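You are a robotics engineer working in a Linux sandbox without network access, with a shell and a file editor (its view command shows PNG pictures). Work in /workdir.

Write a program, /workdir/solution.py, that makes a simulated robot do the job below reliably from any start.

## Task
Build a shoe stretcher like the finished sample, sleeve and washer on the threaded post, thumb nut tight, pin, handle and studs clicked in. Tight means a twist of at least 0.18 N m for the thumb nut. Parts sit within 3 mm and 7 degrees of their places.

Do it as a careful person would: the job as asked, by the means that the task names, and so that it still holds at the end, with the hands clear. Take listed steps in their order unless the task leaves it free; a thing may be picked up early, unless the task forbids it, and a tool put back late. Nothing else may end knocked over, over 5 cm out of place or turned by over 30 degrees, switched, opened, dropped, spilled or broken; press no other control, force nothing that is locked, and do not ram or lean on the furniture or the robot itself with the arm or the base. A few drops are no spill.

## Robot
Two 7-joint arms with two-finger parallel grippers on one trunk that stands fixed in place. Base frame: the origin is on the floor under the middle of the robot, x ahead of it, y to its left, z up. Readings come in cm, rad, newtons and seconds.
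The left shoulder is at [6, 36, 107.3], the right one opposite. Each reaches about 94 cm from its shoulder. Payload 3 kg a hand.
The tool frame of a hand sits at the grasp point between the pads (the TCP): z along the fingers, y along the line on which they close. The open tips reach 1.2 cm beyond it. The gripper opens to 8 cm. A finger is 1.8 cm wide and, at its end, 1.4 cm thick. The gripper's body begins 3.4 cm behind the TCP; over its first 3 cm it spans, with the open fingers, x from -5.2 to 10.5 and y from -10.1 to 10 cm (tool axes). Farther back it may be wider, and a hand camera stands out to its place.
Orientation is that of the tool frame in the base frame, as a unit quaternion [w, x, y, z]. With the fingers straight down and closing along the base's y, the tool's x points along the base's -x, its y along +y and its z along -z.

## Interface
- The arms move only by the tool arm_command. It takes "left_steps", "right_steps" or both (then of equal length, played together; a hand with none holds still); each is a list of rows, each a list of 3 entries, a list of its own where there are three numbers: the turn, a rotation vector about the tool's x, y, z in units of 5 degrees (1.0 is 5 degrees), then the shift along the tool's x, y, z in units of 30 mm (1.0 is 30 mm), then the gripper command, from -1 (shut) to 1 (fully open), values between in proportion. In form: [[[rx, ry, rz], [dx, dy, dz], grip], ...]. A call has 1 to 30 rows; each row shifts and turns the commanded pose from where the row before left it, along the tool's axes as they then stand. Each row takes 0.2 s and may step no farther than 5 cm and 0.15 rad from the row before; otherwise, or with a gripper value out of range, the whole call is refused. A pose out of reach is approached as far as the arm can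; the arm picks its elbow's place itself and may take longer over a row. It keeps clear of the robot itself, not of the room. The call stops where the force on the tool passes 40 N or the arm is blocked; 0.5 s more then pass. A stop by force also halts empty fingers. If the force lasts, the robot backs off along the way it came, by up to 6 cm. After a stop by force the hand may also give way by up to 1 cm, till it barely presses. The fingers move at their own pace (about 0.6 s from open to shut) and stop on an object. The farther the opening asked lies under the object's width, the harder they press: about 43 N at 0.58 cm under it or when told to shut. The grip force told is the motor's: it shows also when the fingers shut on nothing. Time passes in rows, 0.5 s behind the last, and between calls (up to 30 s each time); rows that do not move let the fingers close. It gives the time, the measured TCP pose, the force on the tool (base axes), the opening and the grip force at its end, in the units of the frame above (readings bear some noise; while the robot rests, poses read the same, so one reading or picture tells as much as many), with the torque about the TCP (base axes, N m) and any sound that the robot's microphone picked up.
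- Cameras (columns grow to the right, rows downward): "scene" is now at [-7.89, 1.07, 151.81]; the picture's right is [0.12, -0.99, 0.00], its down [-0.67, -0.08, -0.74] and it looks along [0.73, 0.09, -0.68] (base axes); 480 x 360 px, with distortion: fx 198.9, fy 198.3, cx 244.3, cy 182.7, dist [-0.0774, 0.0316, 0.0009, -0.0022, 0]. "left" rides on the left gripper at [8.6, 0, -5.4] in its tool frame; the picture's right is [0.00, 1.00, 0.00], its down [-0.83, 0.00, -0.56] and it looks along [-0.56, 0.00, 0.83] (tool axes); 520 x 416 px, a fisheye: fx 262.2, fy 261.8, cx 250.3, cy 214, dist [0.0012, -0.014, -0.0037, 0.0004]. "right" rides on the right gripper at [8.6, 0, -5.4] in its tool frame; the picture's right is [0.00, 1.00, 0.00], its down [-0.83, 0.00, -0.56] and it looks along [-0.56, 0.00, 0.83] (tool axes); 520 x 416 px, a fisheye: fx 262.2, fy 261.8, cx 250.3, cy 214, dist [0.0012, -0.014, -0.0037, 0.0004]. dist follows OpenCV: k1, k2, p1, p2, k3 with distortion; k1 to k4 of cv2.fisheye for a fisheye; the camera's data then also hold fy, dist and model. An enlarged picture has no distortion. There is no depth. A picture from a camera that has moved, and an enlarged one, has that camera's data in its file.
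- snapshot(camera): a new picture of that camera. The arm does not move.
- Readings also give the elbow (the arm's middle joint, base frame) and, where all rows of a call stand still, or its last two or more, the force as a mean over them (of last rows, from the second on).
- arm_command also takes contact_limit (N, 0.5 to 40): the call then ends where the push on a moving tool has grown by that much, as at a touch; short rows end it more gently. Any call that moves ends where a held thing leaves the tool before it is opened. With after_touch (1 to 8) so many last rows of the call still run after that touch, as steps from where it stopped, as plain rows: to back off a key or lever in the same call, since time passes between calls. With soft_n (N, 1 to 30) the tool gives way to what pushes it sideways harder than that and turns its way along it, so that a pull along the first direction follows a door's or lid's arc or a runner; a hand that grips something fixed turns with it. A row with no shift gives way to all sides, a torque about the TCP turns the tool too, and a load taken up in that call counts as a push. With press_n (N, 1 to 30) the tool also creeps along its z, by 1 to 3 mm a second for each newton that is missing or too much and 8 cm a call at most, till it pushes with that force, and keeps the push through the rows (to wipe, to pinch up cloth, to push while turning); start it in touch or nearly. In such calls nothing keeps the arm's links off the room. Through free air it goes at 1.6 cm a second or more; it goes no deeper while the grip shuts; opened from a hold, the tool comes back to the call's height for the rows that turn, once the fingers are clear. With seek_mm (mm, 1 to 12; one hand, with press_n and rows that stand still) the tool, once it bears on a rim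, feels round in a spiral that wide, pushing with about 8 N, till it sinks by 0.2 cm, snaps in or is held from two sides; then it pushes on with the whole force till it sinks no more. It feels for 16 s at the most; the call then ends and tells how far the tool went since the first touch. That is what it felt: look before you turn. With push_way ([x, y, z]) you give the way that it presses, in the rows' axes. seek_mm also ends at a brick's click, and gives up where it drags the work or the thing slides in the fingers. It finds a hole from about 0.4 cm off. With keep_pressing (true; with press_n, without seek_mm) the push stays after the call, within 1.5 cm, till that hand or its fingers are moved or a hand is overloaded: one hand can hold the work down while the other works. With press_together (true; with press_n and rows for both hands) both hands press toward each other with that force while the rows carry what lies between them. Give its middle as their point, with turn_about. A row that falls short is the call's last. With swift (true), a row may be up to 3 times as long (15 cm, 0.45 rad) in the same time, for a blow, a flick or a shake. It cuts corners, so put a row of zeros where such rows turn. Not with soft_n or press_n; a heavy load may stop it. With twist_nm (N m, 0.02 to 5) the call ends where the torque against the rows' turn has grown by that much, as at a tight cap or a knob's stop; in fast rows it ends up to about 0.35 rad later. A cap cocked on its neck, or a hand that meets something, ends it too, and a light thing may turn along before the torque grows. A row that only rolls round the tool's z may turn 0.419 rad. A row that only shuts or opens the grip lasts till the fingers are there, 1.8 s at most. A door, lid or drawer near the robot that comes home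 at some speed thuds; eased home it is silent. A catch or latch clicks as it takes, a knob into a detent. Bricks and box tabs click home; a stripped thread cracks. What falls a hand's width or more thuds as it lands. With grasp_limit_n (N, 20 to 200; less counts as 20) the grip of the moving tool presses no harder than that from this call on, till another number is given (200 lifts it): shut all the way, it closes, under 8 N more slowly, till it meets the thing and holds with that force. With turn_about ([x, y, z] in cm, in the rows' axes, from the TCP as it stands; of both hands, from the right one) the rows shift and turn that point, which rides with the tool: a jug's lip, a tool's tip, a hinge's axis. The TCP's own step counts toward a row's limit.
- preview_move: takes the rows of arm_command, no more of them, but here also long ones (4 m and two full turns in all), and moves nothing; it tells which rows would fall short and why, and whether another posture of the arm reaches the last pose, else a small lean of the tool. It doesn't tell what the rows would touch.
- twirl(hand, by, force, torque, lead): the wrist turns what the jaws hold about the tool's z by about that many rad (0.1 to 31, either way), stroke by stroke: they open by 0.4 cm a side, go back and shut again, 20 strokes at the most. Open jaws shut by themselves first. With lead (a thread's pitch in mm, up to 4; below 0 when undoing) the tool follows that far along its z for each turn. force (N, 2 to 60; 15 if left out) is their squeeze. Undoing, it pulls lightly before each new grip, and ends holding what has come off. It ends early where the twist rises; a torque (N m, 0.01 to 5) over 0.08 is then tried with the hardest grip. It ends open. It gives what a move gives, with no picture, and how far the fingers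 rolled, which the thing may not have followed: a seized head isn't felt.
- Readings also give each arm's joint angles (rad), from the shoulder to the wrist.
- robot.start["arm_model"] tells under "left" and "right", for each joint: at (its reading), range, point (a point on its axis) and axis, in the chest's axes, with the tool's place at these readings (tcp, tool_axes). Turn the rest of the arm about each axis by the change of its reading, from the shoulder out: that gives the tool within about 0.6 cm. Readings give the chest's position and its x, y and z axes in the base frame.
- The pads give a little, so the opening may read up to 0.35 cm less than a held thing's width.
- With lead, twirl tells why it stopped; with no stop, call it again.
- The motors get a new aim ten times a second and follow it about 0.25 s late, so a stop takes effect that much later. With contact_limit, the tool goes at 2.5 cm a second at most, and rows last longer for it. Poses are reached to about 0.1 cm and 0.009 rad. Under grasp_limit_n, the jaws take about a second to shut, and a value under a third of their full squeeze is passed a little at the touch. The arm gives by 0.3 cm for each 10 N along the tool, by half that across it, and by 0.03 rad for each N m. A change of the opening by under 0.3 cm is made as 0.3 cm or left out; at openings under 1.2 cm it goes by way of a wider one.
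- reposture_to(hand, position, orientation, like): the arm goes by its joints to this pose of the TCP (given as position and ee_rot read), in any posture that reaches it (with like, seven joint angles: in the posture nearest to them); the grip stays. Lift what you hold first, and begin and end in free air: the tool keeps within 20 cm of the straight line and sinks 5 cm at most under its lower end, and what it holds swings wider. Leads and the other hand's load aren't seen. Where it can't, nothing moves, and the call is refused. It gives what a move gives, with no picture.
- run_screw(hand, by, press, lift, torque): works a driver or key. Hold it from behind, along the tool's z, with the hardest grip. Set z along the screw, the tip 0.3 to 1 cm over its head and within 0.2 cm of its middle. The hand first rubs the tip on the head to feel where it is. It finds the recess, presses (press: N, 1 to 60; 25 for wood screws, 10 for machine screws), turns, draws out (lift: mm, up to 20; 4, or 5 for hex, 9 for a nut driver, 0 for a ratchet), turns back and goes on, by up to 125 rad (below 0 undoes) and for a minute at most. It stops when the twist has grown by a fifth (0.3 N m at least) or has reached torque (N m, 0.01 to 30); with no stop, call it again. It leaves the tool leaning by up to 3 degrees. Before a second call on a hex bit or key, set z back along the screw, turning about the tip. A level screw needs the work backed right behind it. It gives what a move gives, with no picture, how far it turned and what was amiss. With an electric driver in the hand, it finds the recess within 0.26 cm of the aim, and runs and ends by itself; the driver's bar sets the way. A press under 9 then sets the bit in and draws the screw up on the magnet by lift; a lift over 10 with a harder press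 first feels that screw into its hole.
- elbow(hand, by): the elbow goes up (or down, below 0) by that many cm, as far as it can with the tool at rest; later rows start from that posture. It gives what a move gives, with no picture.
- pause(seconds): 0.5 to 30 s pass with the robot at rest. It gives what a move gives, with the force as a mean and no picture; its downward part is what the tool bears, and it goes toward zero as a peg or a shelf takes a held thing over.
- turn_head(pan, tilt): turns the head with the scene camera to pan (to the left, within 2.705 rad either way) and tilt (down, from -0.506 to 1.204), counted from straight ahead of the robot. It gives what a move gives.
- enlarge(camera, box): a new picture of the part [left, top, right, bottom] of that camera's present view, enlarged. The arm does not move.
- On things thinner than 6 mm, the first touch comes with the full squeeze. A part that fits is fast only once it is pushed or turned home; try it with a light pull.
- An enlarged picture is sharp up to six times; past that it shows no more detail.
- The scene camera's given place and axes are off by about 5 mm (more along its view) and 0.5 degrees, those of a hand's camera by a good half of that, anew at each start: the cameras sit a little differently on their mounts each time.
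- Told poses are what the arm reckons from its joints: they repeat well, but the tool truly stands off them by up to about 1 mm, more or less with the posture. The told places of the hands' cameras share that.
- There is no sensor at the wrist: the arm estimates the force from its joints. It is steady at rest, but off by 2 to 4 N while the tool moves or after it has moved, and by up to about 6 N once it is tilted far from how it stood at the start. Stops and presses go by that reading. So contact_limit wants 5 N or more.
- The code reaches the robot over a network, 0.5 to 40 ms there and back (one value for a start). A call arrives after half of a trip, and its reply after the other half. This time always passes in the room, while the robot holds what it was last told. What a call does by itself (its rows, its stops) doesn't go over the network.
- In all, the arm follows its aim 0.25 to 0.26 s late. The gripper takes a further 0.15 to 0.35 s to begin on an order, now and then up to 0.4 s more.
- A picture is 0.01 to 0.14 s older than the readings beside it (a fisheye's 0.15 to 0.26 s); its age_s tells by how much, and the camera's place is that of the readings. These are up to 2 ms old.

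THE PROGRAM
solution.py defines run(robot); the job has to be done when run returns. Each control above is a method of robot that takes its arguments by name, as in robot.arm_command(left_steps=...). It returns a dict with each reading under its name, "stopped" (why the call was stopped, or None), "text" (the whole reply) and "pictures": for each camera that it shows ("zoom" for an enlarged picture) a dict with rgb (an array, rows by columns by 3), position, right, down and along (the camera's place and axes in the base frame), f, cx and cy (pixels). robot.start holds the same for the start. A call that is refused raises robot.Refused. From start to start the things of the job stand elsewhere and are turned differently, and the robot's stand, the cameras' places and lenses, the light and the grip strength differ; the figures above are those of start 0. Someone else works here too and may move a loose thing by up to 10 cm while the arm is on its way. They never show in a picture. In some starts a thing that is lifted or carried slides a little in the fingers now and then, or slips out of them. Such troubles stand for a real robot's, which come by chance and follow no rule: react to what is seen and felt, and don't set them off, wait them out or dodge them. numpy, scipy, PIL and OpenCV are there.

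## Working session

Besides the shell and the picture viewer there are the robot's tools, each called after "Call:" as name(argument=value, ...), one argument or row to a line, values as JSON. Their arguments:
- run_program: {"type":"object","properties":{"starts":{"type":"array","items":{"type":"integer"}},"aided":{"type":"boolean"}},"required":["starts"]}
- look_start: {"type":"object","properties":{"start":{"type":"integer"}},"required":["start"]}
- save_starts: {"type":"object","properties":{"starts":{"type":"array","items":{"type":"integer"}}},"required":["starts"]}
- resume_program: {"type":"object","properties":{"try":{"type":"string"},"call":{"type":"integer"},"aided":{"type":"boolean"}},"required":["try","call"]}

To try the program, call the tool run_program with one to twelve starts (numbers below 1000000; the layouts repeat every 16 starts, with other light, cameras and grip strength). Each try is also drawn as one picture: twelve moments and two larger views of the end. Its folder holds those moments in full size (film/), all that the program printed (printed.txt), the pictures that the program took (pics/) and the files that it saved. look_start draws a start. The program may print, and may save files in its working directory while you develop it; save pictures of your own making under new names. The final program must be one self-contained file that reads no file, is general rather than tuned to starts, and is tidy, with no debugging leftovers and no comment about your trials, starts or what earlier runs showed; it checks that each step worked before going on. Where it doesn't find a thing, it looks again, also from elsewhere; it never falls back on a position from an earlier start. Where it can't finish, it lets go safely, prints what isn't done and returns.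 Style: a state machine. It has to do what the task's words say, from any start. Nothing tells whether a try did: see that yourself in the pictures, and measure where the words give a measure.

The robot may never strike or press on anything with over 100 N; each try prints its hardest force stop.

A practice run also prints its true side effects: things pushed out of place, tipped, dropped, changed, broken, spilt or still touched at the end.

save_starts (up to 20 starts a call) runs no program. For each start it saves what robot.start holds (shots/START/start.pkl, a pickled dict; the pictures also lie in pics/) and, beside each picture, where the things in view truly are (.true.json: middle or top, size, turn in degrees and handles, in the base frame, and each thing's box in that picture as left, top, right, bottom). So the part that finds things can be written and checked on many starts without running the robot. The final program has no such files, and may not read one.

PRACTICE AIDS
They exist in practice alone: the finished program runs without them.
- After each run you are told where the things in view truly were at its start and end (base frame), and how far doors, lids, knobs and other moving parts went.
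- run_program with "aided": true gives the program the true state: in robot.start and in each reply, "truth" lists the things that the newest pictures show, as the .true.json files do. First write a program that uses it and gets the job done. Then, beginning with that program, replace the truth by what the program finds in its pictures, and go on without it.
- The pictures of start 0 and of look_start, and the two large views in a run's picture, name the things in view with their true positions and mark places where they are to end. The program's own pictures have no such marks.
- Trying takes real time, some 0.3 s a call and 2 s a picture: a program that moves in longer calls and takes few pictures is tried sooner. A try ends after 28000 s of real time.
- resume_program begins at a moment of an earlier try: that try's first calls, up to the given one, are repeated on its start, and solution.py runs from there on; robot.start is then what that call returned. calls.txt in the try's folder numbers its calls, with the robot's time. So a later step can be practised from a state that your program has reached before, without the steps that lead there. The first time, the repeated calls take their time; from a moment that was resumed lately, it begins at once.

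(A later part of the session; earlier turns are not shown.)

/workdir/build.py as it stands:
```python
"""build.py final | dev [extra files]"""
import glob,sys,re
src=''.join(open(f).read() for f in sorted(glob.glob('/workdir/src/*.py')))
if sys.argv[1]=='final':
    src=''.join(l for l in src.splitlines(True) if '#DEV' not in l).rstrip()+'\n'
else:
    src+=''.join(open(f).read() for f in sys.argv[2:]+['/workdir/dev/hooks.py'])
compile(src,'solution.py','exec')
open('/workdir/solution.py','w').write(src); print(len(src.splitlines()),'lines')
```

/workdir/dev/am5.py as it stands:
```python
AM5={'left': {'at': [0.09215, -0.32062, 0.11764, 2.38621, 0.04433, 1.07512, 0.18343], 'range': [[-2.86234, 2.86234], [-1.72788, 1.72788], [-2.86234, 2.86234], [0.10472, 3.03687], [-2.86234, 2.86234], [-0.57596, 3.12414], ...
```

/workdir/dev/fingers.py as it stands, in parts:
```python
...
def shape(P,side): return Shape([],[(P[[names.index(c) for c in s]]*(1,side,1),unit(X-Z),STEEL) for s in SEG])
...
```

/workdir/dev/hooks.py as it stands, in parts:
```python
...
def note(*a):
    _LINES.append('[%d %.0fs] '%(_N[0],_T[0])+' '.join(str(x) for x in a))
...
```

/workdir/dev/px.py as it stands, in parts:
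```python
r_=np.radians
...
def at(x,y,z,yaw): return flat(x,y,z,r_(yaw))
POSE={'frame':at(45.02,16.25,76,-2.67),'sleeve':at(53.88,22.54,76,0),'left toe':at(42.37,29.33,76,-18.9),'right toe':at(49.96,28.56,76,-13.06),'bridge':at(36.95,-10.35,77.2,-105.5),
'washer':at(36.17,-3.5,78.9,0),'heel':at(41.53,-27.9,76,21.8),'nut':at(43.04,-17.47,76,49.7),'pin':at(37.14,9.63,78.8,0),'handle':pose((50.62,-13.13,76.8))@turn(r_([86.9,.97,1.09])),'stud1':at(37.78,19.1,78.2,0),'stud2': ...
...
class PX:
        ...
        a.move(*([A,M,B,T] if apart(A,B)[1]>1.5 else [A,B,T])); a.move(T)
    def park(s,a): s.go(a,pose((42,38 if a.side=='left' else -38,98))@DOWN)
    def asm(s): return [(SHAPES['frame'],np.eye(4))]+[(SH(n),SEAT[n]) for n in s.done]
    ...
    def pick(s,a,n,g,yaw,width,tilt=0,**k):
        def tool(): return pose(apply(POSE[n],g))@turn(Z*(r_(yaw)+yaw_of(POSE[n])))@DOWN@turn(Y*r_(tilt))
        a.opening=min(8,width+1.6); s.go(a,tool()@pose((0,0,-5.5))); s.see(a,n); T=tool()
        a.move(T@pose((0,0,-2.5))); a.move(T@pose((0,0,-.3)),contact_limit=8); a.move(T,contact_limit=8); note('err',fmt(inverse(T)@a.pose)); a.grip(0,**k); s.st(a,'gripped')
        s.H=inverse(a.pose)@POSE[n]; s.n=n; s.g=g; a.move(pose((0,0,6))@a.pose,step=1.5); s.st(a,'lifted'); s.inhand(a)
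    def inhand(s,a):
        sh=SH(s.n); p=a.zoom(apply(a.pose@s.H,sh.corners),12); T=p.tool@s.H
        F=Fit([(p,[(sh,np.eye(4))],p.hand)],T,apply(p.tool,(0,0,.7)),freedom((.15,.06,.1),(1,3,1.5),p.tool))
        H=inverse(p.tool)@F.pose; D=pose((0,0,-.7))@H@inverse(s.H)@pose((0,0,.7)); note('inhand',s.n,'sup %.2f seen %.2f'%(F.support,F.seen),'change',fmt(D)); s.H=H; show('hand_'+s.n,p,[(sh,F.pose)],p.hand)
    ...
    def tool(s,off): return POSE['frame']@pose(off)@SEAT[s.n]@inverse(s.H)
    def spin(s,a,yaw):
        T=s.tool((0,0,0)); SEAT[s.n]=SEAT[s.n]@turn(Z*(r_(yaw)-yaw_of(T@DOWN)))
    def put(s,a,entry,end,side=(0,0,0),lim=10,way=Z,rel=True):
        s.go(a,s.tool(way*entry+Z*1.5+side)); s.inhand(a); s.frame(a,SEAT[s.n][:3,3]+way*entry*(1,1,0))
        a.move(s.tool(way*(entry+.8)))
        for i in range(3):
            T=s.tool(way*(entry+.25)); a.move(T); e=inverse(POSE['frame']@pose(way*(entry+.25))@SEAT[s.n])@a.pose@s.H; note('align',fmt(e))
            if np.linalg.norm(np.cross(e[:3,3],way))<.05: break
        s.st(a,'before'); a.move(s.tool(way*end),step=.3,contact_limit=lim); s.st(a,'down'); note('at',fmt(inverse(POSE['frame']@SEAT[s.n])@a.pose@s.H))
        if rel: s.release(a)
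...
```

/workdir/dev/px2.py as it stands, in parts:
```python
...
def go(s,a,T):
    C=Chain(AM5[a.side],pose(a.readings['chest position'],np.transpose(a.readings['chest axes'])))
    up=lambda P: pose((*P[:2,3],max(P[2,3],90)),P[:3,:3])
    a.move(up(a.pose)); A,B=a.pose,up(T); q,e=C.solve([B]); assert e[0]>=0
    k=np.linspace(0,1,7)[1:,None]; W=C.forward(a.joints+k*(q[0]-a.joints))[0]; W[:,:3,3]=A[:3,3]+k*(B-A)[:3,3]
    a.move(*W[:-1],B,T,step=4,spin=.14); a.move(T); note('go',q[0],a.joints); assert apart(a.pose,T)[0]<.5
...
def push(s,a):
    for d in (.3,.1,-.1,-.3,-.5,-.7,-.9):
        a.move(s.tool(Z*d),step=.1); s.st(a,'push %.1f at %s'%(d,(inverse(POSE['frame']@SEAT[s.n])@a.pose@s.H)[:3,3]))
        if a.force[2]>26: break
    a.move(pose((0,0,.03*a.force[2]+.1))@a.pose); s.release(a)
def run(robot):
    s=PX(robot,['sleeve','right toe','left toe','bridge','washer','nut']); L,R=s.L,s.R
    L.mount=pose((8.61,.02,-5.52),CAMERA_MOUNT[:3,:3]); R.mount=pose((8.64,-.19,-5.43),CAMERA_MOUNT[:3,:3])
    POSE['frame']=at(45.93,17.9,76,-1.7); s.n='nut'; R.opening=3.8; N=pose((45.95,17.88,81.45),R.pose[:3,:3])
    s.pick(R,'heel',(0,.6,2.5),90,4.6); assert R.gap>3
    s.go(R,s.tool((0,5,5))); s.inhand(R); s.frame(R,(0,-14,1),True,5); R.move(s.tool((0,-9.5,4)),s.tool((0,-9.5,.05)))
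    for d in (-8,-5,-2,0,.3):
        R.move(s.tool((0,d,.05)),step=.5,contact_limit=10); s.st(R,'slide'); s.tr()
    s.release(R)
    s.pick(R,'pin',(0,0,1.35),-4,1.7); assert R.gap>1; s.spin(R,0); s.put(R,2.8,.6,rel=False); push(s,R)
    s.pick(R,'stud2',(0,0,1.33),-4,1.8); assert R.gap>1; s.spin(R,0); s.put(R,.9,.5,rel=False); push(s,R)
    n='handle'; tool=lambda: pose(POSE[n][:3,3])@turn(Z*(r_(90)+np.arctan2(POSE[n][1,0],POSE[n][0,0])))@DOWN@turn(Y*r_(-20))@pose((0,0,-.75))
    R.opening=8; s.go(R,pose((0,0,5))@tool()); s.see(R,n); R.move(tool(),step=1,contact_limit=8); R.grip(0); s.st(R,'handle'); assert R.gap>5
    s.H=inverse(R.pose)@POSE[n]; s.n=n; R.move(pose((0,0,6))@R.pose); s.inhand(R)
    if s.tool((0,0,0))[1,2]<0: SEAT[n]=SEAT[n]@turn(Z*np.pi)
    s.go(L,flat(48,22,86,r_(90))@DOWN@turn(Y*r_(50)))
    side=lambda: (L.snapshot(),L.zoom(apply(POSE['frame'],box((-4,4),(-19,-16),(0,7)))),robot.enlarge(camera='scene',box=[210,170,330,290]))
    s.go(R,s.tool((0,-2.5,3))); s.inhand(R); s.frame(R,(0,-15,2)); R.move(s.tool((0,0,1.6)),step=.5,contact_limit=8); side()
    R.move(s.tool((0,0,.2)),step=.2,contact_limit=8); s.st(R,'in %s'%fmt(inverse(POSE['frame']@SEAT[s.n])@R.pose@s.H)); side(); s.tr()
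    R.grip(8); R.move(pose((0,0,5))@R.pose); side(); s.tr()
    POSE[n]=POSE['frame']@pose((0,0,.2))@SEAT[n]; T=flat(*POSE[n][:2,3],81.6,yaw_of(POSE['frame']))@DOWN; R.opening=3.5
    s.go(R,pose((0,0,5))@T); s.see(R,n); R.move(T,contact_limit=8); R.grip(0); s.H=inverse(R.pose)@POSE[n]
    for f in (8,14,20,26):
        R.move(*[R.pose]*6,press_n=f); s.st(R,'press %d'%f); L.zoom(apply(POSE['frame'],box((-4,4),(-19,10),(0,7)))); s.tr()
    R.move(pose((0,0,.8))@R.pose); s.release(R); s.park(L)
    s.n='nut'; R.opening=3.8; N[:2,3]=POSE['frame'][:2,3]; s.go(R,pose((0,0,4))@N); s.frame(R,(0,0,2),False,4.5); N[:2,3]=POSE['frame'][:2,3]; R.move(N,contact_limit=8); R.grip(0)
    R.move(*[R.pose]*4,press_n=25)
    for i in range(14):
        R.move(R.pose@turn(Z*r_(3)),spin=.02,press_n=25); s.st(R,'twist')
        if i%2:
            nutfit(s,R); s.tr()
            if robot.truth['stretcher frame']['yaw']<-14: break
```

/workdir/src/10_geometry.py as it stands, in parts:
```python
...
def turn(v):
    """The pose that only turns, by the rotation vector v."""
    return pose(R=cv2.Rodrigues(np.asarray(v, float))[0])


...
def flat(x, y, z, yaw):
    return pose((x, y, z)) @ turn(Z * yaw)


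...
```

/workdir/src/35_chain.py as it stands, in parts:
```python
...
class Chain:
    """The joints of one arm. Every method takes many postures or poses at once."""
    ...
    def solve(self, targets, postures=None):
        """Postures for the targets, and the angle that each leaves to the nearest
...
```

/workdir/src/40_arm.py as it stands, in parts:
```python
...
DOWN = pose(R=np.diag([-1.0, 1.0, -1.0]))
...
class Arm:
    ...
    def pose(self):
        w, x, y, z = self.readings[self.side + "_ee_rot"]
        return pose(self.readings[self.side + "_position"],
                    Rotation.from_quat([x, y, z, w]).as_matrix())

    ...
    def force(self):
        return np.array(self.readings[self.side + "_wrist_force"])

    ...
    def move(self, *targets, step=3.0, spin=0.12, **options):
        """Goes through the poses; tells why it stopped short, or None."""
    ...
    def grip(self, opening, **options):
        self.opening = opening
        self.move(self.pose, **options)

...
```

```bash
cd /workdir/runs/015_start5 && sed 's/; the commanded pose .*//' notes.txt | grep -v "lifted\|before\| err " | cut -c1-200
```

```text
[3 381s] go [ 0.18 -0.21  0.07  2.84  0.03  0.52 -1.73] [-0.03  0.    0.27  2.84  0.    0.29 -1.71]
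[5 381s] see heel sup 0.93 [ 0.06 -0.16 -0.1 ] [-0.  -0.2  0.1]
[9 386s] gripped p [ 41.32 -27.48  78.44] F [ 2.5 -2.1  0.7] Tq [ 0.24  0.17 -0.04] gap 4.54 36.9
[11 387s] inhand heel sup 0.85 seen 0.90 change [-0.02  0.08 -0.04] [0.  0.  0.4]
[14 392s] go [ 0.63  0.43  0.26  1.96 -0.16  0.78 -0.57] [ 0.45  0.59  0.43  1.95 -0.39  0.68 -0.42]
[15 392s] inhand heel sup 0.85 seen 0.90 change [ 0.  0. -0.] [ 0. -0. -0.]
[16 392s] frame sup 0.91 seen 0.32 [46.01 17.89 76.01] [ 0.  -0.  -2.2]
[18 396s] slide p [45.2  -1.92 78.52] F [ 0.5 -3.5 -1.3] Tq [ 0.24 -0.02 -0.02] gap 4.54 36.7
[18 396s] truth [([45.7, 11.2, 78.4], -2.0, 0), ([45.1, -2.5, 78.1], -2.0, 0)]
[19 398s] slide p [45.46  1.05 78.57] F [ 0.8 -3.1 -3.1] Tq [ 0.36  0.   -0.07] gap 4.54 37.5
[19 398s] truth [([45.7, 11.2, 78.4], -2.0, 0), ([45.4, 0.5, 78.1], -2.0, 0)]
[20 400s] slide p [45.49  3.96 78.56] F [ 1.8 -3.  -4.5] Tq [ 0.27  0.07 -0.1 ] gap 4.54 36.6
[20 400s] truth [([45.7, 11.2, 78.4], -2.0, 0), ([45.4, 3.4, 78.1], -2.0, 0)]
[21 401s] slide p [45.59  6.03 78.58] F [-0.6 -4.3 -3.4] Tq [ 0.28  0.01 -0.06] gap 4.54 36.9
[21 401s] truth [([45.7, 11.2, 78.4], -2.0, 0), ([45.5, 5.4, 78.1], -2.0, 0)]
[22 402s] slide p [45.56  6.26 78.54] F [ 0.  -3.8 -3.3] Tq [0.29 0.   0.01] gap 4.54 36.9
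[22 402s] truth [([45.7, 11.2, 78.4], -2.0, 0), ([45.5, 5.7, 78.1], -2.0, 0)]
[25 405s] frame sup 0.93 seen 0.60 [46.02 18.09 75.9 ] [-0.4 -0.1 -2.4]
[25 405s] truth [([45.7, 11.2, 78.4], -2.0, 0), ([45.4, 5.7, 78.0], -2.0, 0)]
[28 410s] go [ 0.68  0.27  0.29  2.21 -0.13  0.67  1.13] [ 0.69  0.37  0.28  2.21 -0.19  0.58  1.18]
[29 410s] see pin sup 0.72 [-0.07  0.05  0.08] [-0.1  0.1 -3.1]
[33 414s] gripped p [37.03  9.67 80.24] F [-0.8  0.1  1.4] Tq [ 0.   -0.15  0.01] gap 1.51 37.1
[35 416s] inhand pin sup 0.66 seen 0.68 change [-0.03  0.    0.17] [0.  0.3 0.3]
[38 420s] go [ 0.58  0.32  0.24  2.13 -0.13  0.7   0.91] [ 0.58  0.41  0.23  2.13 -0.17  0.61  0.93]
[39 420s] inhand pin sup 0.78 seen 0.69 change [ 0.04  0.01 -0.03] [0.3 2.  0.1]
[40 420s] frame sup 0.93 seen 0.27 [45.95 18.22 75.94] [-0.1  0.1 -2.4]
[42 422s] align [ 0.05 -0.02  0.07] [ 0.1 -0.  -0.3]
[43 422s] align [ 0.04 -0.06 -0.07] [ 0.2 -0.   0.3]
[44 423s] align [0.07 0.1  0.01] [-0.4 -0.1  0.1]
[45 425s] down p [45.31  5.73 82.42] F [ 0.1 -1.2  8.3] Tq [ 0.    0.24 -0.02] gap 1.51 36.9
[45 425s] at [-0.07  0.02  0.96] [-0.   0.  -0.2]
[46 427s] push 0.3 at [0.01 0.03 0.38] p [45.39  5.74 81.84] F [ 2.1 -1.2  7.1] Tq [-0.16  0.14  0.06] gap 1.51 37.6
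[47 428s]   > arm_command heard: snap
[47 428s] push 0.1 at [0.03 0.03 0.07] p [45.41  5.73 81.53] F [2.3 0.6 7.5] Tq [-0.09  0.22 -0.05] gap 1.51 37.0
[48 429s] push -0.1 at [ 0.02  0.02 -0.01] p [45.4   5.73 81.45] F [1.9 0.  8.1] Tq [-0.12  0.1   0.09] gap 1.51 36.9
[49 430s] push -0.3 at [ 0.03  0.02 -0.01] p [45.41  5.73 81.45] F [ 0.2 -2.2 15.2] Tq [-0.18  0.13  0.08] gap 1.51 37.1
[50 432s] push -0.5 at [ 0.05  0.04 -0.04] p [45.42  5.75 81.42] F [-0.6 -5.3 25.5] Tq [-0.11  0.28  0.03] gap 1.51 37.4
[51 434s] push -0.7 at [ 0.08  0.04 -0.26] p [45.46  5.75 81.2 ] F [-0.7 -4.1 33.6] Tq [-0.3   0.23  0.18] gap 1.54 37.0
[55 438s] frame sup 0.77 seen 0.39 [45.75 18.13 75.93] [ 0.   0.1 -2. ]
[55 438s] truth [([45.5, 11.2, 78.4], -2.0, 0), ([45.3, 5.7, 79.2], -86.0, 0)]
[58 442s] go [ 0.73  0.38  0.29  2.05 -0.16  0.73  1.19] [ 0.75  0.47  0.26  2.06 -0.2   0.63  1.22]
[59 442s] see stud2 sup 1.00 [-0.1   0.05 -0.01] [ 0.  -0.1 -2.4]
[63 446s] gripped p [37.36 14.48 79.47] F [ 0.9 -0.5 -1.6] Tq [-0.08  0.16  0.04] gap 1.65 37.1
[65 448s] inhand stud2 sup 1.00 seen 0.66 change [-0.06  0.03  0.05] [0.  0.1 0.4]
[67 451s]   > arm_command stops so far: 1, the hardest at 40 N | stopped in row 7 (left hand): the force on the tool passed its limit at 40 N (the readings are from after the stop)
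[68 452s]   > arm_command stops so far: 1, the hardest at 40 N
[68 452s] go [ 0.8   0.66  0.23  1.59 -0.18  0.92  1.1 ] [ 0.79  0.74  0.23  1.66 -0.22  0.76  1.13]
[68 452s] Traceback (most recent call last):
  File "solution.py", line 808, in run
    try: _run(Spy(robot))
         ~~~~^^^^^^^^^^^^
  File "solution.py", line 756, in run
    s.pick(R,'stud2',(0,0,1.33),-4,1.8); assert R.gap>1; s.spin(R,0); s.put(R,.9,.5,rel=False); push(s,R)
                                                                      ~~~~~^^^^^^^^^^^^^^^^^^^
  File "solution.py", line 714, in put
    s.go(a,s.tool(way*entry+Z*1.5+side)); s.inhand(a); s.frame(a,SEAT[s.n][:3,3]+way*entry*(1,1,0))
    ~~~~^^^^^^^^^^^^^^^^^^^^^^^^^^^^^^^^
  File "solution.py", line 739, in go
    a.move(*W[:-1],B,T,step=4,spin=.14); a.move(T); note('go',q[0],a.joints); assert apart(a.pose,T)[0]<.5
                                                                                     ^^^^^^^^^^^^^^^^^^^^^
AssertionError

[68 452s] real 124 s, cpu 4 s
```

```bash
cd /workdir
python3 - <<'E'
s=open('dev/px2.py').read()
a=s.index("    s.pick(R,'heel'"); b=s.index("    n='handle'")
s=s[:a]+'''    POSE['frame']=at(45.78,18.2,76,-2); s.done+=['heel','pin']; s.n='stud2'; s.H=DOWN@pose((0,0,-1.33)); s.park(L); s.inhand(R); s.spin(R,0); s.put(R,.9,.5,rel=False); push(s,R)
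'''+s[b:]
s=s.replace("a.force[2]>26","a.force[2]>20").replace("flat(48,22,86,r_(90))","flat(48,28,86,r_(90))")
open('dev/px2.py','w').write(s)
s=open('dev/px.py').read().replace("(42,38 if a.side=='left' else -38,98)","(36,60 if a.side=='left' else -60,104)"); open('dev/px.py','w').write(s)
E
python3 build.py dev dev/px.py dev/am5.py dev/px2.py
```

```text
805 lines
```

Call:
resume_program(
  try="015_start5",
  call=335,
  aided=true,
)

```text
start 5: the program ran to its end; ended at 483 s after 29 calls; force stops 0; side effects: none; picture: runs/016_start5/film.png
truly, at the start (base frame, cm): stretcher frame middle [44.6, 9.3, 78.4], turned -3.0 degrees; spreader sleeve middle [53.8, 22.5, 77.3], turned -74.0 degrees; left toe half middle [41.9, 33.8, 77.4], turned -19.0 degrees; right toe half middle [52.6, 32.1, 77.4], turned -13.0 degrees; bridge plate middle [36.9, -10.4, 77.4], turned -105.0 degrees; washer middle [36.1, -3.5, 79.0], turned -94.0 degrees; stretcher heel middle [41.5, -28.0, 78.0], turned 22.0 degrees; thumb nut middle [43.0, -17.5, 76.7], turned 50.0 degrees; lock pin middle [37.1, 9.7, 78.0], turned -94.0 degrees; stretcher handle middle [50.6, -11.5, 76.7], turned 1.0 degrees; pressure stud middle [37.8, 19.1, 78.4], turned -94.0 degrees; pressure stud middle [37.4, 14.4, 78.4], turned -94.0 degrees; rest block middle [36.9, -10.4, 76.6], turned -105.0 degrees; shoe box lid middle [75.1, -14.9, 99.8], turned -90.0 degrees; empty size 38 shoe box middle [75.1, -14.9, 98.3], turned -90.0 degrees; finished sample stretcher middle [61.0, 25.0, 78.8], turned 0.0 degrees
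truly, at the end (base frame, cm): stretcher frame middle [45.8, 10.6, 78.4], turned -2.0 degrees; left toe half middle [44.4, 21.8, 77.7], turned -2.0 degrees; right toe half middle [48.0, 21.5, 77.7], turned -1.0 degrees; bridge plate middle [46.1, 17.6, 79.3], turned 178.0 degrees; stretcher heel middle [45.5, 5.1, 78.0], turned -2.0 degrees; thumb nut middle [46.0, 17.6, 80.4], turned 112.0 degrees; lock pin middle [45.6, 5.1, 79.2], turned -84.0 degrees; stretcher handle middle [50.6, -11.5, 76.7], turned 1.0 degrees; pressure stud middle [37.8, 19.1, 78.4], turned -94.0 degrees; pressure stud middle [37.4, 14.4, 78.4], turned -94.0 degrees; rest block middle [37.0, -10.4, 76.6], turned -105.0 degrees; sample sign middle [62.0, 2.5, 77.7], turned -90.0 degrees; shoe box lid middle [75.1, -14.5, 81.9], turned -91.0 degrees; shoe box middle [75.1, -14.5, 80.4], turned -91.0 degrees; peg block middle [36.9, 7.7, 77.4], turned -94.0 degrees; shoe box middle [75.3, -14.7, 89.3], turned -90.0 degrees
truly, parts that move: stapler arm turns from 0 (shut) to 9 (open) degrees: -0 at the start, -0 to -0 on the way, -0 at the end
Traceback (most recent call last):
  File "solution.py", line 802, in run
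    try: _run(Spy(robot))
         ~~~~^^^^^^^^^^^^
  File "solution.py", line 752, in run
    R.opening=8; s.go(R,pose((0,0,5))@tool()); s.see(R,n); R.move(tool(),step=1,contact_limit=8); R.grip(0); s.st(R,'handle'); assert R.gap>5
                                                                                                                                      ^^^^^^^
AssertionError

[29 483s] real 50 s, cpu 3 s
```

```bash
cd /workdir/runs/016_start5 && sed 's/; the commanded pose .*//' notes.txt | grep -v "lifted\|before\| err " | cut -c1-200
```

```text
[3 452s] go [-0.47 -0.48 -0.2   2.63 -0.11  0.99 -0.59] [-0.58 -0.47 -0.09  2.63 -0.06  0.98 -0.63]
[5 452s] inhand stud2 sup 0.98 seen 0.66 change [-0.    0.03  0.07] [-0.4  0.2 -0.6]
[8 456s] go [ 0.81  0.66  0.23  1.58 -0.18  0.93  1.1 ] [ 0.81  0.78  0.23  1.57 -0.23  0.82  1.12]
[9 456s] inhand stud2 sup 0.06 seen 1.00 change [-0.15  0.01 -0.08] [ 0.1  0.8 -0.2]
[10 456s] frame sup 0.69 seen 0.36 [45.88 18.22 75.91] [ 0.1  0.3 -1.4]
[12 459s] align [0.   0.04 0.7 ] [-0.3 -0.6 -0.2]
[13 460s]   > arm_command stopped in row 4 (right hand): the force on the tool changed by as much as was asked
[13 460s] down p [44.08 22.48 82.09] F [ 0.6  0.4 -0.3] Tq [ 0.07  0.18 -0.03] gap 3.83 0.0
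[13 460s] at [-0.07  0.06  1.75] [-0.4 -0.1 -0.1]
[14 463s] push 0.3 at [-0.06 -0.01  0.29] p [44.09 22.38 80.63] F [1.8 0.5 1.4] Tq [-0.07  0.3  -0.01] gap 3.83 0.0
[15 464s] push 0.1 at [0.04 0.07 0.07] p [44.19 22.49 80.41] F [ 1.  -0.5  1.6] Tq [-0.05  0.12  0.07] gap 3.83 0.1
[16 465s] push -0.1 at [ 0.01 -0.02 -0.  ] p [44.14 22.4  80.34] F [1.  0.  1.2] Tq [ 0.05  0.1  -0.01] gap 3.81 0.1
[17 466s] push -0.3 at [ 0.04  0.04 -0.07] p [44.19 22.46 80.27] F [ 0.2 -1.6  6.1] Tq [-0.15  0.13 -0.05] gap 3.83 0.8
[18 468s] push -0.5 at [ 0.03  0.06 -0.07] p [44.18 22.48 80.27] F [-1.6 -1.9 13.5] Tq [-0.45  0.15 -0.05] gap 3.86 1.1
[19 470s] push -0.7 at [ 0.03  0.08 -0.08] p [44.17 22.5  80.26] F [-1.7 -2.4 23.3] Tq [-0.68  0.3  -0.06] gap 3.86 1.4
[23 474s] frame sup 0.70 seen 0.51 [46.13 17.51 75.86] [-0.2  0.2 -1.5]
[23 474s] truth [([45.8, 10.6, 78.4], -2.0, 0), ([37.4, 14.4, 78.4], -94.0, 0)]
[26 480s] go [ 0.27  0.12  0.16  2.45  0.64  0.52 -1.72] [-0.28  0.4   0.68  2.46  0.34  0.26 -1.57]
[27 480s] see handle sup 0.94 [ 0.08 -0.03  0.12] [0.3 0.  0.2]
[28 481s]   > arm_command stopped in row 3 (right hand): the force on the tool changed by as much as was asked
[29 483s] handle p [ 50.68 -13.41  81.52] F [0.9 0.  0.9] Tq [-0.03  0.2   0.03] gap 0.0 26.5
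[29 483s] Traceback (most recent call last):
  File "solution.py", line 802, in run
    try: _run(Spy(robot))
         ~~~~^^^^^^^^^^^^
  File "solution.py", line 752, in run
    R.opening=8; s.go(R,pose((0,0,5))@tool()); s.see(R,n); R.move(tool(),step=1,contact_limit=8); R.grip(0); s.st(R,'handle'); assert R.gap>5
                                                                                                                                      ^^^^^^^
AssertionError

[29 483s] real 50 s, cpu 3 s
```

```bash
cd /workdir/runs/016_start5 && ls film | tail -4; python3 - <<'E'
import pickle,numpy as np,cv2
log=pickle.load(open('log.pkl','rb'))
for n,k,o in log[24:30]:
    if n=='arm_command': print(o['time'],o['right_position'],o['right_wrist_force'],o['right_joint angles'])
im=cv2.imread('film.png')[600:]; a=cv2.resize(cv2.imread('o_027_see_handle.png'),(400,400)); b=[cv2.resize(cv2.imread('../015_start5/'+f),(420,420)) for f in('o_029_see_pin.png','o_039_hand_pin.png','o_016_frame.png','o_055_frame.png')]
cv2.imwrite('/workdir/pics/m.png',np.vstack([np.hstack([im,a]),np.hstack(b)]))
E
```

```text
08_463s.png
09_463s.png
10_483s.png
11_483s.png
475.1 [43.93, 22.31, 89.94] [-1.3, -3.1, -1.0] [0.798, 0.648, 0.239, 1.606, -0.199, 0.904, 1.101]
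479.0 [50.72, -13.37, 82.51] [1.1, -1.3, 1.4] [-0.276, 0.403, 0.679, 2.457, 0.335, 0.26, -1.567]
479.7 [50.64, -13.4, 82.52] [2.1, -0.4, 1.2] [-0.276, 0.401, 0.681, 2.463, 0.335, 0.257, -1.566]
481.3 [50.67, -13.43, 81.52] [0.8, 0.1, 0.1] [-0.26, 0.431, 0.661, 2.456, 0.321, 0.232, -1.564]
482.8 [50.68, -13.41, 81.52] [0.9, 0.0, 0.9] [-0.251, 0.429, 0.653, 2.456, 0.314, 0.232, -1.557]
```

View /workdir/pics/m.png

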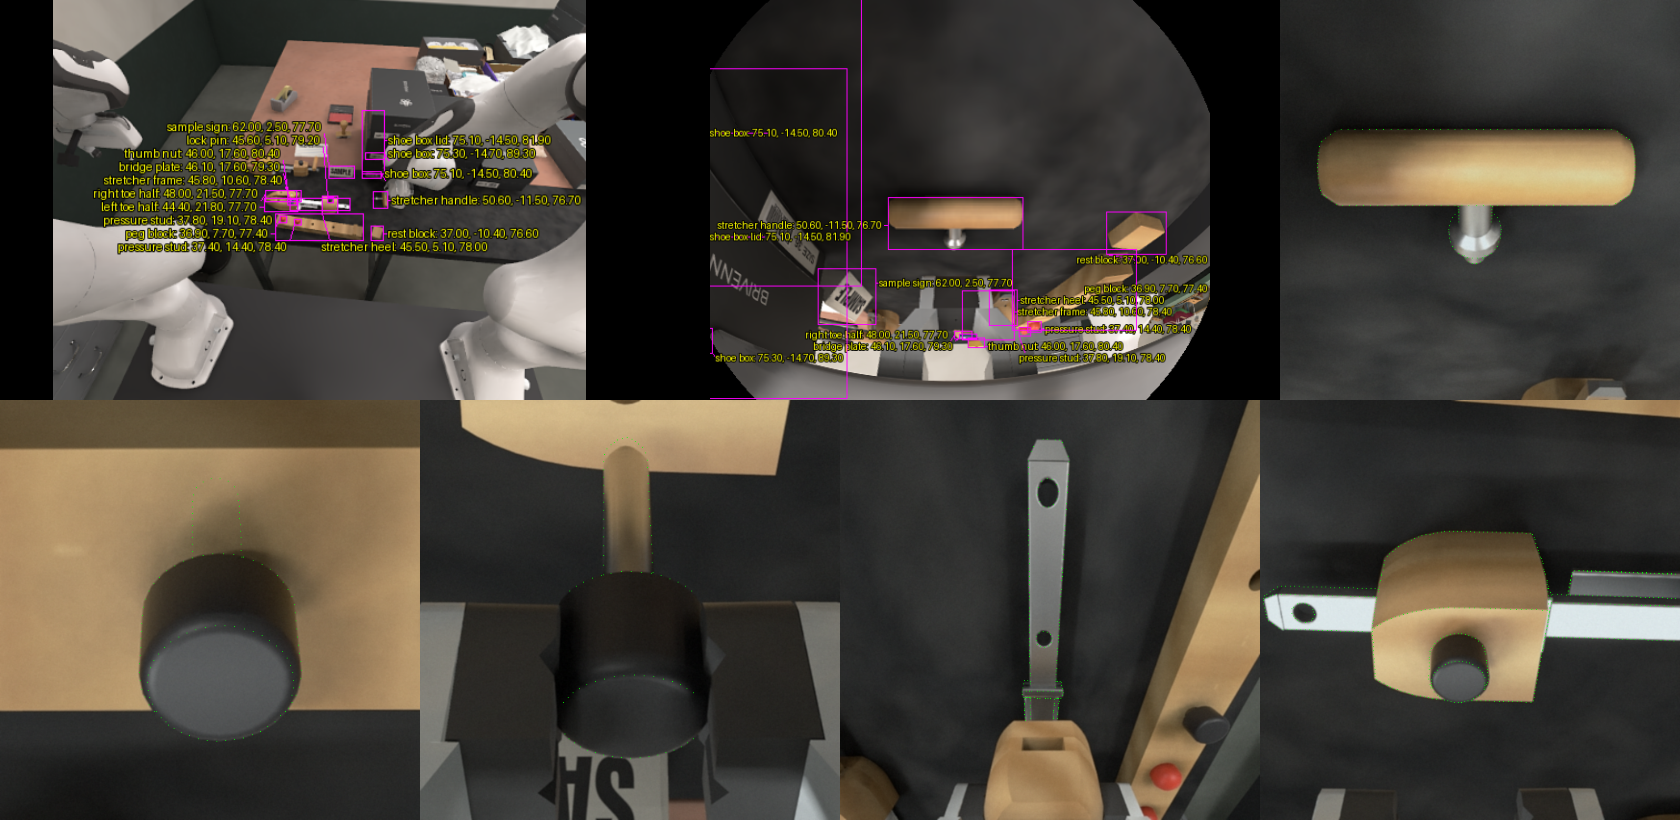

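```bash
cd /workdir && python3 - <<'E'
s=open('dev/px2.py').read()
s=s.replace("s.n='stud2'; s.H","R.opening=0; s.n='stud2'; s.H").replace("R.move(tool(),step=1,contact_limit=8)","feel(R,tool(),1)").replace("R.move(s.tool((0,0,1.6)),step=.5,contact_limit=8)","feel(R,s.tool((0,0,1.6)),.5)").replace("R.move(s.tool((0,0,.2)),step=.2,contact_limit=8)","feel(R,s.tool((0,0,.2)),.2)").replace("R.move(T,contact_limit=8)","feel(R,T,1)").replace("R.move(N,contact_limit=8)","feel(R,N,1)")
s='''def feel(a,T,step):
    for i in range(3):
        if not a.move(T,step=step,contact_limit=8): break
        note('stopped at',a.pose[:3,3],'to',T[:3,3])
'''+s
open('dev/px2.py','w').write(s)
E
python3 build.py dev dev/px.py dev/am5.py dev/px2.py
```

```text
809 lines
```

Call:
resume_program(
  try="015_start5",
  call=335,
  aided=true,
)

```text
start 5: the program ran to its end; ended at 484 s after 33 calls; force stops 0; side effects: spare lid is still touched; picture: runs/017_start5/film.png
truly, at the start (base frame, cm): stretcher frame middle [44.6, 9.3, 78.4], turned -3.0 degrees; spreader sleeve middle [53.8, 22.5, 77.3], turned -74.0 degrees; left toe half middle [41.9, 33.8, 77.4], turned -19.0 degrees; right toe half middle [52.6, 32.1, 77.4], turned -13.0 degrees; bridge plate middle [36.9, -10.4, 77.4], turned -105.0 degrees; washer middle [36.1, -3.5, 79.0], turned -94.0 degrees; stretcher heel middle [41.5, -28.0, 78.0], turned 22.0 degrees; thumb nut middle [43.0, -17.5, 76.7], turned 50.0 degrees; lock pin middle [37.1, 9.7, 78.0], turned -94.0 degrees; stretcher handle middle [50.6, -11.5, 76.7], turned 1.0 degrees; pressure stud middle [37.8, 19.1, 78.4], turned -94.0 degrees; pressure stud middle [37.4, 14.4, 78.4], turned -94.0 degrees; rest block middle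 [36.9, -10.4, 76.6], turned -105.0 degrees; shoe box lid middle [75.1, -14.9, 99.8], turned -90.0 degrees; empty size 38 shoe box middle [75.1, -14.9, 98.3], turned -90.0 degrees; finished sample stretcher middle [61.0, 25.0, 78.8], turned 0.0 degrees
truly, at the end (base frame, cm): stretcher frame middle [45.6, 11.3, 78.4], turned -2.0 degrees; left toe half middle [44.2, 22.4, 77.7], turned -2.0 degrees; right toe half middle [47.8, 22.2, 77.7], turned -2.0 degrees; bridge plate middle [45.9, 18.2, 79.3], turned 178.0 degrees; stretcher heel middle [45.3, 5.6, 78.0], turned -2.0 degrees; thumb nut middle [45.8, 18.2, 80.4], turned 112.0 degrees; lock pin middle [45.3, 5.7, 79.2], turned -85.0 degrees; stretcher handle middle [50.6, -11.5, 76.7], turned 1.0 degrees; pressure stud middle [37.8, 19.1, 78.4], turned -94.0 degrees; pressure stud middle [44.3, 22.5, 79.3], turned -83.0 degrees; rest block middle [37.0, -10.4, 76.6], turned -105.0 degrees; sample sign middle [62.0, 2.5, 77.7], turned -90.0 degrees; shoe box lid middle [75.0, -14.5, 81.9], turned -91.0 degrees; shoe box middle [75.0, -14.5, 80.4], turned -91.0 degrees; peg block middle [36.9, 7.7, 77.4], turned -94.0 degrees; shoe box middle [75.2, -14.7, 89.3], turned -90.0 degrees
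truly, parts that move: stapler arm turns from 0 (shut) to 9 (open) degrees: -0 at the start, -0 to -0 on the way, -0 at the end
Traceback (most recent call last):
  File "solution.py", line 806, in run
    try: _run(Spy(robot))
         ~~~~^^^^^^^^^^^^
  File "solution.py", line 756, in run
    R.opening=8; s.go(R,pose((0,0,5))@tool()); s.see(R,n); feel(R,tool(),1); R.grip(0); s.st(R,'handle'); assert R.gap>5
                                                                                                                 ^^^^^^^
AssertionError

[33 484s] real 47 s, cpu 2 s
```

```bash
cd /workdir/runs/017_start5 && sed 's/; the commanded pose .*//' notes.txt | grep -v "lifted\|before\| err " | cut -c1-200
```

```text
[3 452s] go [-0.47 -0.48 -0.2   2.63 -0.11  0.99 -0.59] [-0.58 -0.47 -0.09  2.63 -0.06  0.98 -0.63]
[5 452s] inhand stud2 sup 0.98 seen 0.66 change [-0.    0.03  0.07] [-0.4  0.2 -0.6]
[8 456s] go [ 0.8   0.66  0.23  1.58 -0.18  0.93  1.1 ] [ 0.8   0.78  0.23  1.58 -0.23  0.81  1.12]
[9 456s] inhand stud2 sup 1.00 seen 0.67 change [ 0.   -0.01  0.04] [ 0.5  0.2 -0.8]
[10 456s] frame sup 0.71 seen 0.37 [45.9  18.21 75.9 ] [ 0.3  0.2 -1.3]
[12 458s] align [-0.   -0.06 -0.02] [-0.  -0.1  0.1]
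[13 459s] align [-0.02  0.06 -0.02] [-0.   0.   0.1]
[14 459s] align [-0.02  0.05 -0.02] [-0.   0.   0.1]
[15 460s] down p [44.38 22.36 80.99] F [ 0.4 -0.4  1.7] Tq [ 0.13  0.16 -0.06] gap 1.65 37.4
[15 460s] at [ 0.07 -0.04  0.53] [-0.   0.   0.1]
[16 462s] push 0.3 at [-0.01 -0.08  0.26] p [44.3  22.32 80.72] F [ 1.5 -1.1  0.8] Tq [-0.01  0.03  0.1 ] gap 1.65 37.1
[17 463s] push 0.1 at [-0.01  0.01  0.15] p [44.3  22.41 80.61] F [ 0.7 -3.2  1. ] Tq [ 0.11  0.04 -0.08] gap 1.65 37.0
[18 464s] push -0.1 at [0.   0.02 0.12] p [44.31 22.43 80.58] F [-0.2 -4.2  4.4] Tq [ 0.19  0.06 -0.05] gap 1.65 36.8
[19 465s] push -0.3 at [0.08 0.07 0.09] p [44.38 22.47 80.55] F [-1.9 -5.2 11.4] Tq [ 0.18  0.06 -0.06] gap 1.65 37.2
[20 467s]   > arm_command heard: snap
[20 467s] push -0.5 at [0.06 0.06 0.02] p [44.37 22.46 80.48] F [-2.9 -7.6 19.6] Tq [-0.06 -0.07  0.01] gap 1.65 36.7
[21 469s] push -0.7 at [ 0.1   0.11 -0.06] p [44.4 22.5 80.4] F [ -4.4 -10.5  30. ] Tq [0.09 0.01 0.05] gap 1.65 37.0
[25 473s] frame sup 0.67 seen 0.57 [45.89 18.17 75.84] [-0.2  0.4 -2. ]
[25 473s] truth [([45.6, 11.3, 78.4], -2.0, 0), ([44.3, 22.5, 79.3], -83.0, 0)]
[28 479s] go [ 0.27  0.12  0.16  2.45  0.64  0.52 -1.72] [-0.26  0.4   0.67  2.46  0.32  0.27 -1.55]
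[29 479s] see handle sup 0.96 [ 0.03 -0.03  0.08] [0.3 0.1 0.3]
[30 480s]   > arm_command stopped in row 2 (right hand): the force on the tool changed by as much as was asked
[30 480s] stopped at [ 50.61 -13.3   81.6 ] to [ 50.66 -13.46  77.48]
[31 482s]   > arm_command stopped in row 2 (right hand): the force on the tool changed by as much as was asked
[31 482s] stopped at [ 50.63 -13.32  81.48] to [ 50.66 -13.46  77.48]
[32 482s]   > arm_command stopped in row 2 (right hand): the force on the tool changed by as much as was asked
[32 482s] stopped at [ 50.63 -13.3   81.44] to [ 50.66 -13.46  77.48]
[33 484s] handle p [ 50.66 -13.33  81.5 ] F [0.6 0.  0.4] Tq [-0.04  0.1   0.14] gap 0.0 28.7
[33 484s] Traceback (most recent call last):
  File "solution.py", line 806, in run
    try: _run(Spy(robot))
         ~~~~^^^^^^^^^^^^
  File "solution.py", line 756, in run
    R.opening=8; s.go(R,pose((0,0,5))@tool()); s.see(R,n); feel(R,tool(),1); R.grip(0); s.st(R,'handle'); assert R.gap>5
                                                                                                                 ^^^^^^^
AssertionError

[33 484s] real 47 s, cpu 2 s
```

```bash
cd /workdir && python3 - <<'E'
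import pickle,numpy as np,cv2,glob,json
T={}
for r in('017_start5','015_start5','009_start5','010_start5'):
  for n,k,o in pickle.load(open('runs/%s/log.pkl'%r,'rb')):
    if isinstance(o,dict):
      for t in o.get('truth',[]):
        if 'box' in t['name'] or 'lid' in t['name'] or 'sign' in t['name']: T[(t['name'],)+tuple(np.round(np.array(t['centre'])/2).astype(int))]=t
for t in T.values(): print({k:v for k,v in t.items() if k in('name','centre','size','yaw','tilt')})
f=sorted(glob.glob('runs/017_start5/film/*')); print(f[-3:])
g=lambda im:(255*(im/255.)**.45).astype(np.uint8)
a=cv2.imread(f[1]); print(a.shape); h,w=a.shape[:2]; a=cv2.resize(a[:h*2//3,w//3:],(800,600),interpolation=cv2.INTER_CUBIC)
b=cv2.resize(cv2.imread(glob.glob('shots/5/pics/*right.png')[0]),(750,600))
cv2.imwrite('pics/m.png',g(np.hstack([a,b])))
E
```

```text
{'name': 'sample sign', 'centre': [62.0, 2.5, 77.7], 'size': [9.0, 4.0, 3.5], 'yaw': -90.0, 'tilt': 0}
{'name': 'shoe box lid', 'centre': [75.0, -14.5, 81.9], 'size': [19.0, 29.0, 6.2], 'yaw': -91.0, 'tilt': 0}
{'name': 'shoe box', 'centre': [75.0, -14.5, 80.4], 'size': [18.3, 28.3, 8.7], 'yaw': -91.0, 'tilt': 0}
{'name': 'shoe box', 'centre': [75.2, -14.7, 89.3], 'size': [18.3, 28.3, 8.7], 'yaw': -90.0, 'tilt': 0}
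{'name': 'shoe box lid', 'centre': [75.0, -34.5, 81.9], 'size': [19.0, 29.0, 6.2], 'yaw': -91.0, 'tilt': 0}
{'name': 'shoe box', 'centre': [75.0, -34.5, 80.4], 'size': [18.3, 28.3, 8.7], 'yaw': -91.0, 'tilt': 0}
{'name': 'shoe box', 'centre': [75.2, -34.7, 89.3], 'size': [18.3, 28.3, 8.7], 'yaw': -90.0, 'tilt': 0}
{'name': 'shoe box lid', 'centre': [75.1, -14.9, 99.8], 'size': [19.0, 29.0, 6.2], 'yaw': -90.0, 'tilt': 0}
{'name': 'empty size 38 shoe box', 'centre': [75.1, -14.9, 98.3], 'size': [18.3, 28.3, 8.7], 'yaw': -90.0, 'tilt': 0}
{'name': 'shoe box lid', 'centre': [75.2, -34.7, 90.9], 'size': [19.0, 29.0, 6.2], 'yaw': -91.0, 'tilt': 0}
['runs/017_start5/film/09_484s.png', 'runs/017_start5/film/10_484s.png', 'runs/017_start5/film/11_484s.png']
(400, 640, 3)
```

View /workdir/pics/m.png

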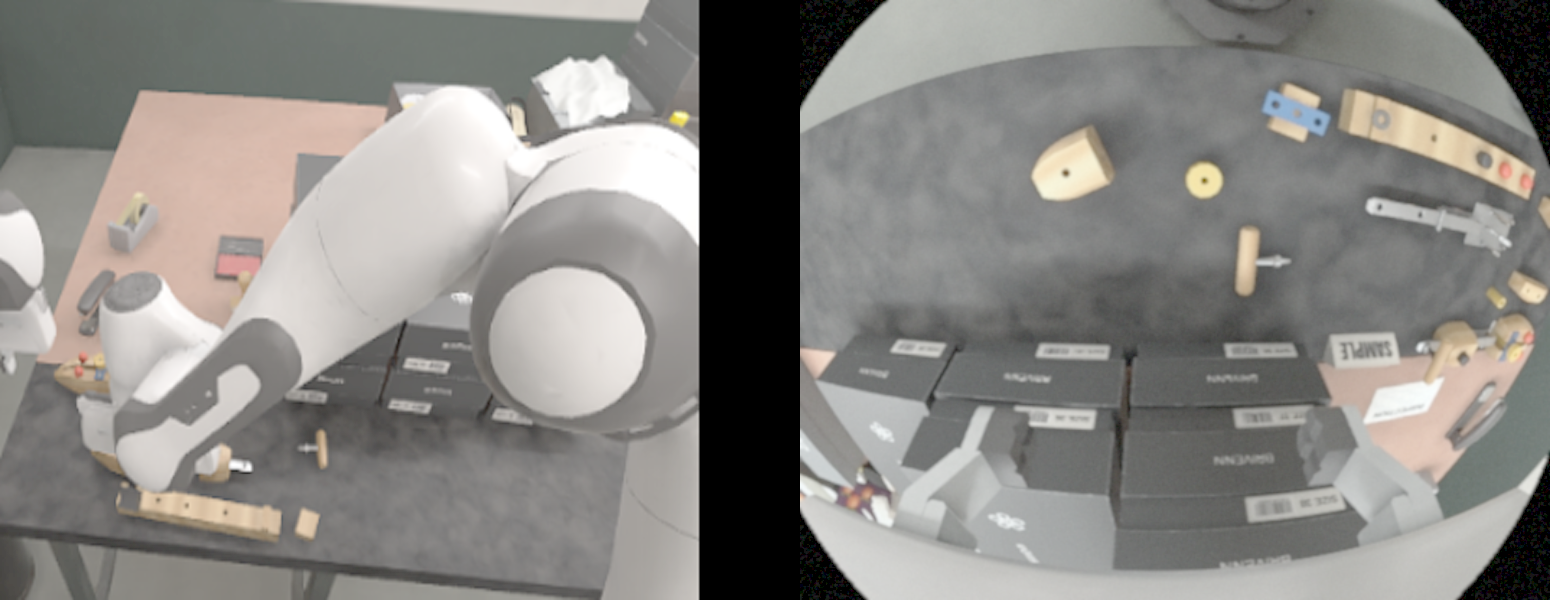

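```bash
cd /workdir
python3 - <<'E'
s=open('dev/px2.py').read()
a=s.index("    POSE['frame']=at(45.78"); b=s.index("    n='handle'")
s=s[:a]+'''    POSE['frame']=at(45.85,18.2,76,-2); s.done+=['heel','pin','stud2']
    R.opening=3.5; T=pose((50.6-1.6,-13.13,77.5))@DOWN; s.go(R,pose((0,0,4))@T); feel(R,T,1); R.grip(0); R.move(pose((0,0,1))@T,pose((-3,-5,1))@T,pose((-3,-5,.1))@T); R.grip(3.5); POSE['handle']=pose((-3,-5,0))@POSE['handle']
    for yaw,v,h in [(90,Y*-30,4.5),(90,Y*-45,8),(90,Y*-60,10.5),(0,X*-35,5.5),(0,X*-55,9),(270,Y*50,4),(270,Y*60,5.5),(270,Y*70,7.5),(270,Y*80,9.5),(270,Y*90,12)]:
        T=flat(46,-44,76+h,r_(yaw))@DOWN@turn(r_(v))
        if Chain(AM5['right'],pose((0,0,107.3))).solve([T,pose((0,0,14-h))@T])[1].min()<0: note('skip',v); continue
        s.go(R,T); R.move(pose((0,0,-5))@T,step=.15,contact_limit=8); note('TOUCH',v,R.pose[2]-(0,0,0,76),R.force)
    R.move(pose((0,0,10))@R.pose)
'''+s[b:]
open('dev/px2.py','w').write(s)
E
python3 build.py dev dev/px.py dev/am5.py dev/px2.py
```

```text
815 lines
```

Call:
resume_program(
  try="017_start5",
  call=360,
  aided=true,
)

```text
start 5: the program ran to its end; ended at 689 s after 133 calls; force stops 0; side effects: ss nut is still touched; picture: runs/018_start5/film.png
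truly, at the start (base frame, cm): stretcher frame middle [44.6, 9.3, 78.4], turned -3.0 degrees; spreader sleeve middle [53.8, 22.5, 77.3], turned -74.0 degrees; left toe half middle [41.9, 33.8, 77.4], turned -19.0 degrees; right toe half middle [52.6, 32.1, 77.4], turned -13.0 degrees; bridge plate middle [36.9, -10.4, 77.4], turned -105.0 degrees; washer middle [36.1, -3.5, 79.0], turned -94.0 degrees; stretcher heel middle [41.5, -28.0, 78.0], turned 22.0 degrees; thumb nut middle [43.0, -17.5, 76.7], turned 50.0 degrees; lock pin middle [37.1, 9.7, 78.0], turned -94.0 degrees; stretcher handle middle [50.6, -11.5, 76.7], turned 1.0 degrees; pressure stud middle [37.8, 19.1, 78.4], turned -94.0 degrees; pressure stud middle [37.4, 14.4, 78.4], turned -94.0 degrees; rest block middle [36.9, -10.4, 76.6], turned -105.0 degrees; shoe box lid middle [75.1, -14.9, 99.8], turned -90.0 degrees; empty size 38 shoe box middle [75.1, -14.9, 98.3], turned -90.0 degrees; finished sample stretcher middle [61.0, 25.0, 78.8], turned 0.0 degrees
truly, at the end (base frame, cm): stretcher frame middle [45.7, 11.7, 78.4], turned -3.0 degrees; spreader sleeve middle [46.0, 18.6, 77.6], turned -73.0 degrees; left toe half middle [44.5, 22.9, 77.7], turned -3.0 degrees; right toe half middle [48.1, 22.6, 77.7], turned -3.0 degrees; bridge plate middle [46.1, 18.7, 79.3], turned 175.0 degrees; washer middle [46.0, 18.6, 79.6], turned -87.0 degrees; stretcher heel middle [45.4, 6.1, 78.0], turned -3.0 degrees; thumb nut middle [46.1, 18.7, 80.4], turned 73.0 degrees; lock pin middle [45.4, 6.2, 79.3], turned -86.0 degrees; stretcher handle middle [45.1, 1.1, 79.1], turned 176.0 degrees; pressure stud middle [37.8, 19.1, 78.4], turned -94.0 degrees; pressure stud middle [44.7, 23.0,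 79.2], turned -85.0 degrees; peg block middle [36.9, 7.7, 77.4], turned -94.0 degrees; finished sample stretcher middle [61.0, 25.0, 78.8], turned 0.0 degrees; sample sign middle [62.0, 2.5, 77.7], turned -90.0 degrees; inspection card middle [73.0, 15.0, 76.1], turned -86.0 degrees
truly, parts that move: stapler arm turns from 0 (shut) to 9 (open) degrees: -0 at the start, -0 to -0 on the way, -0 at the end
[133 689s] real 219 s, cpu 6 s
```

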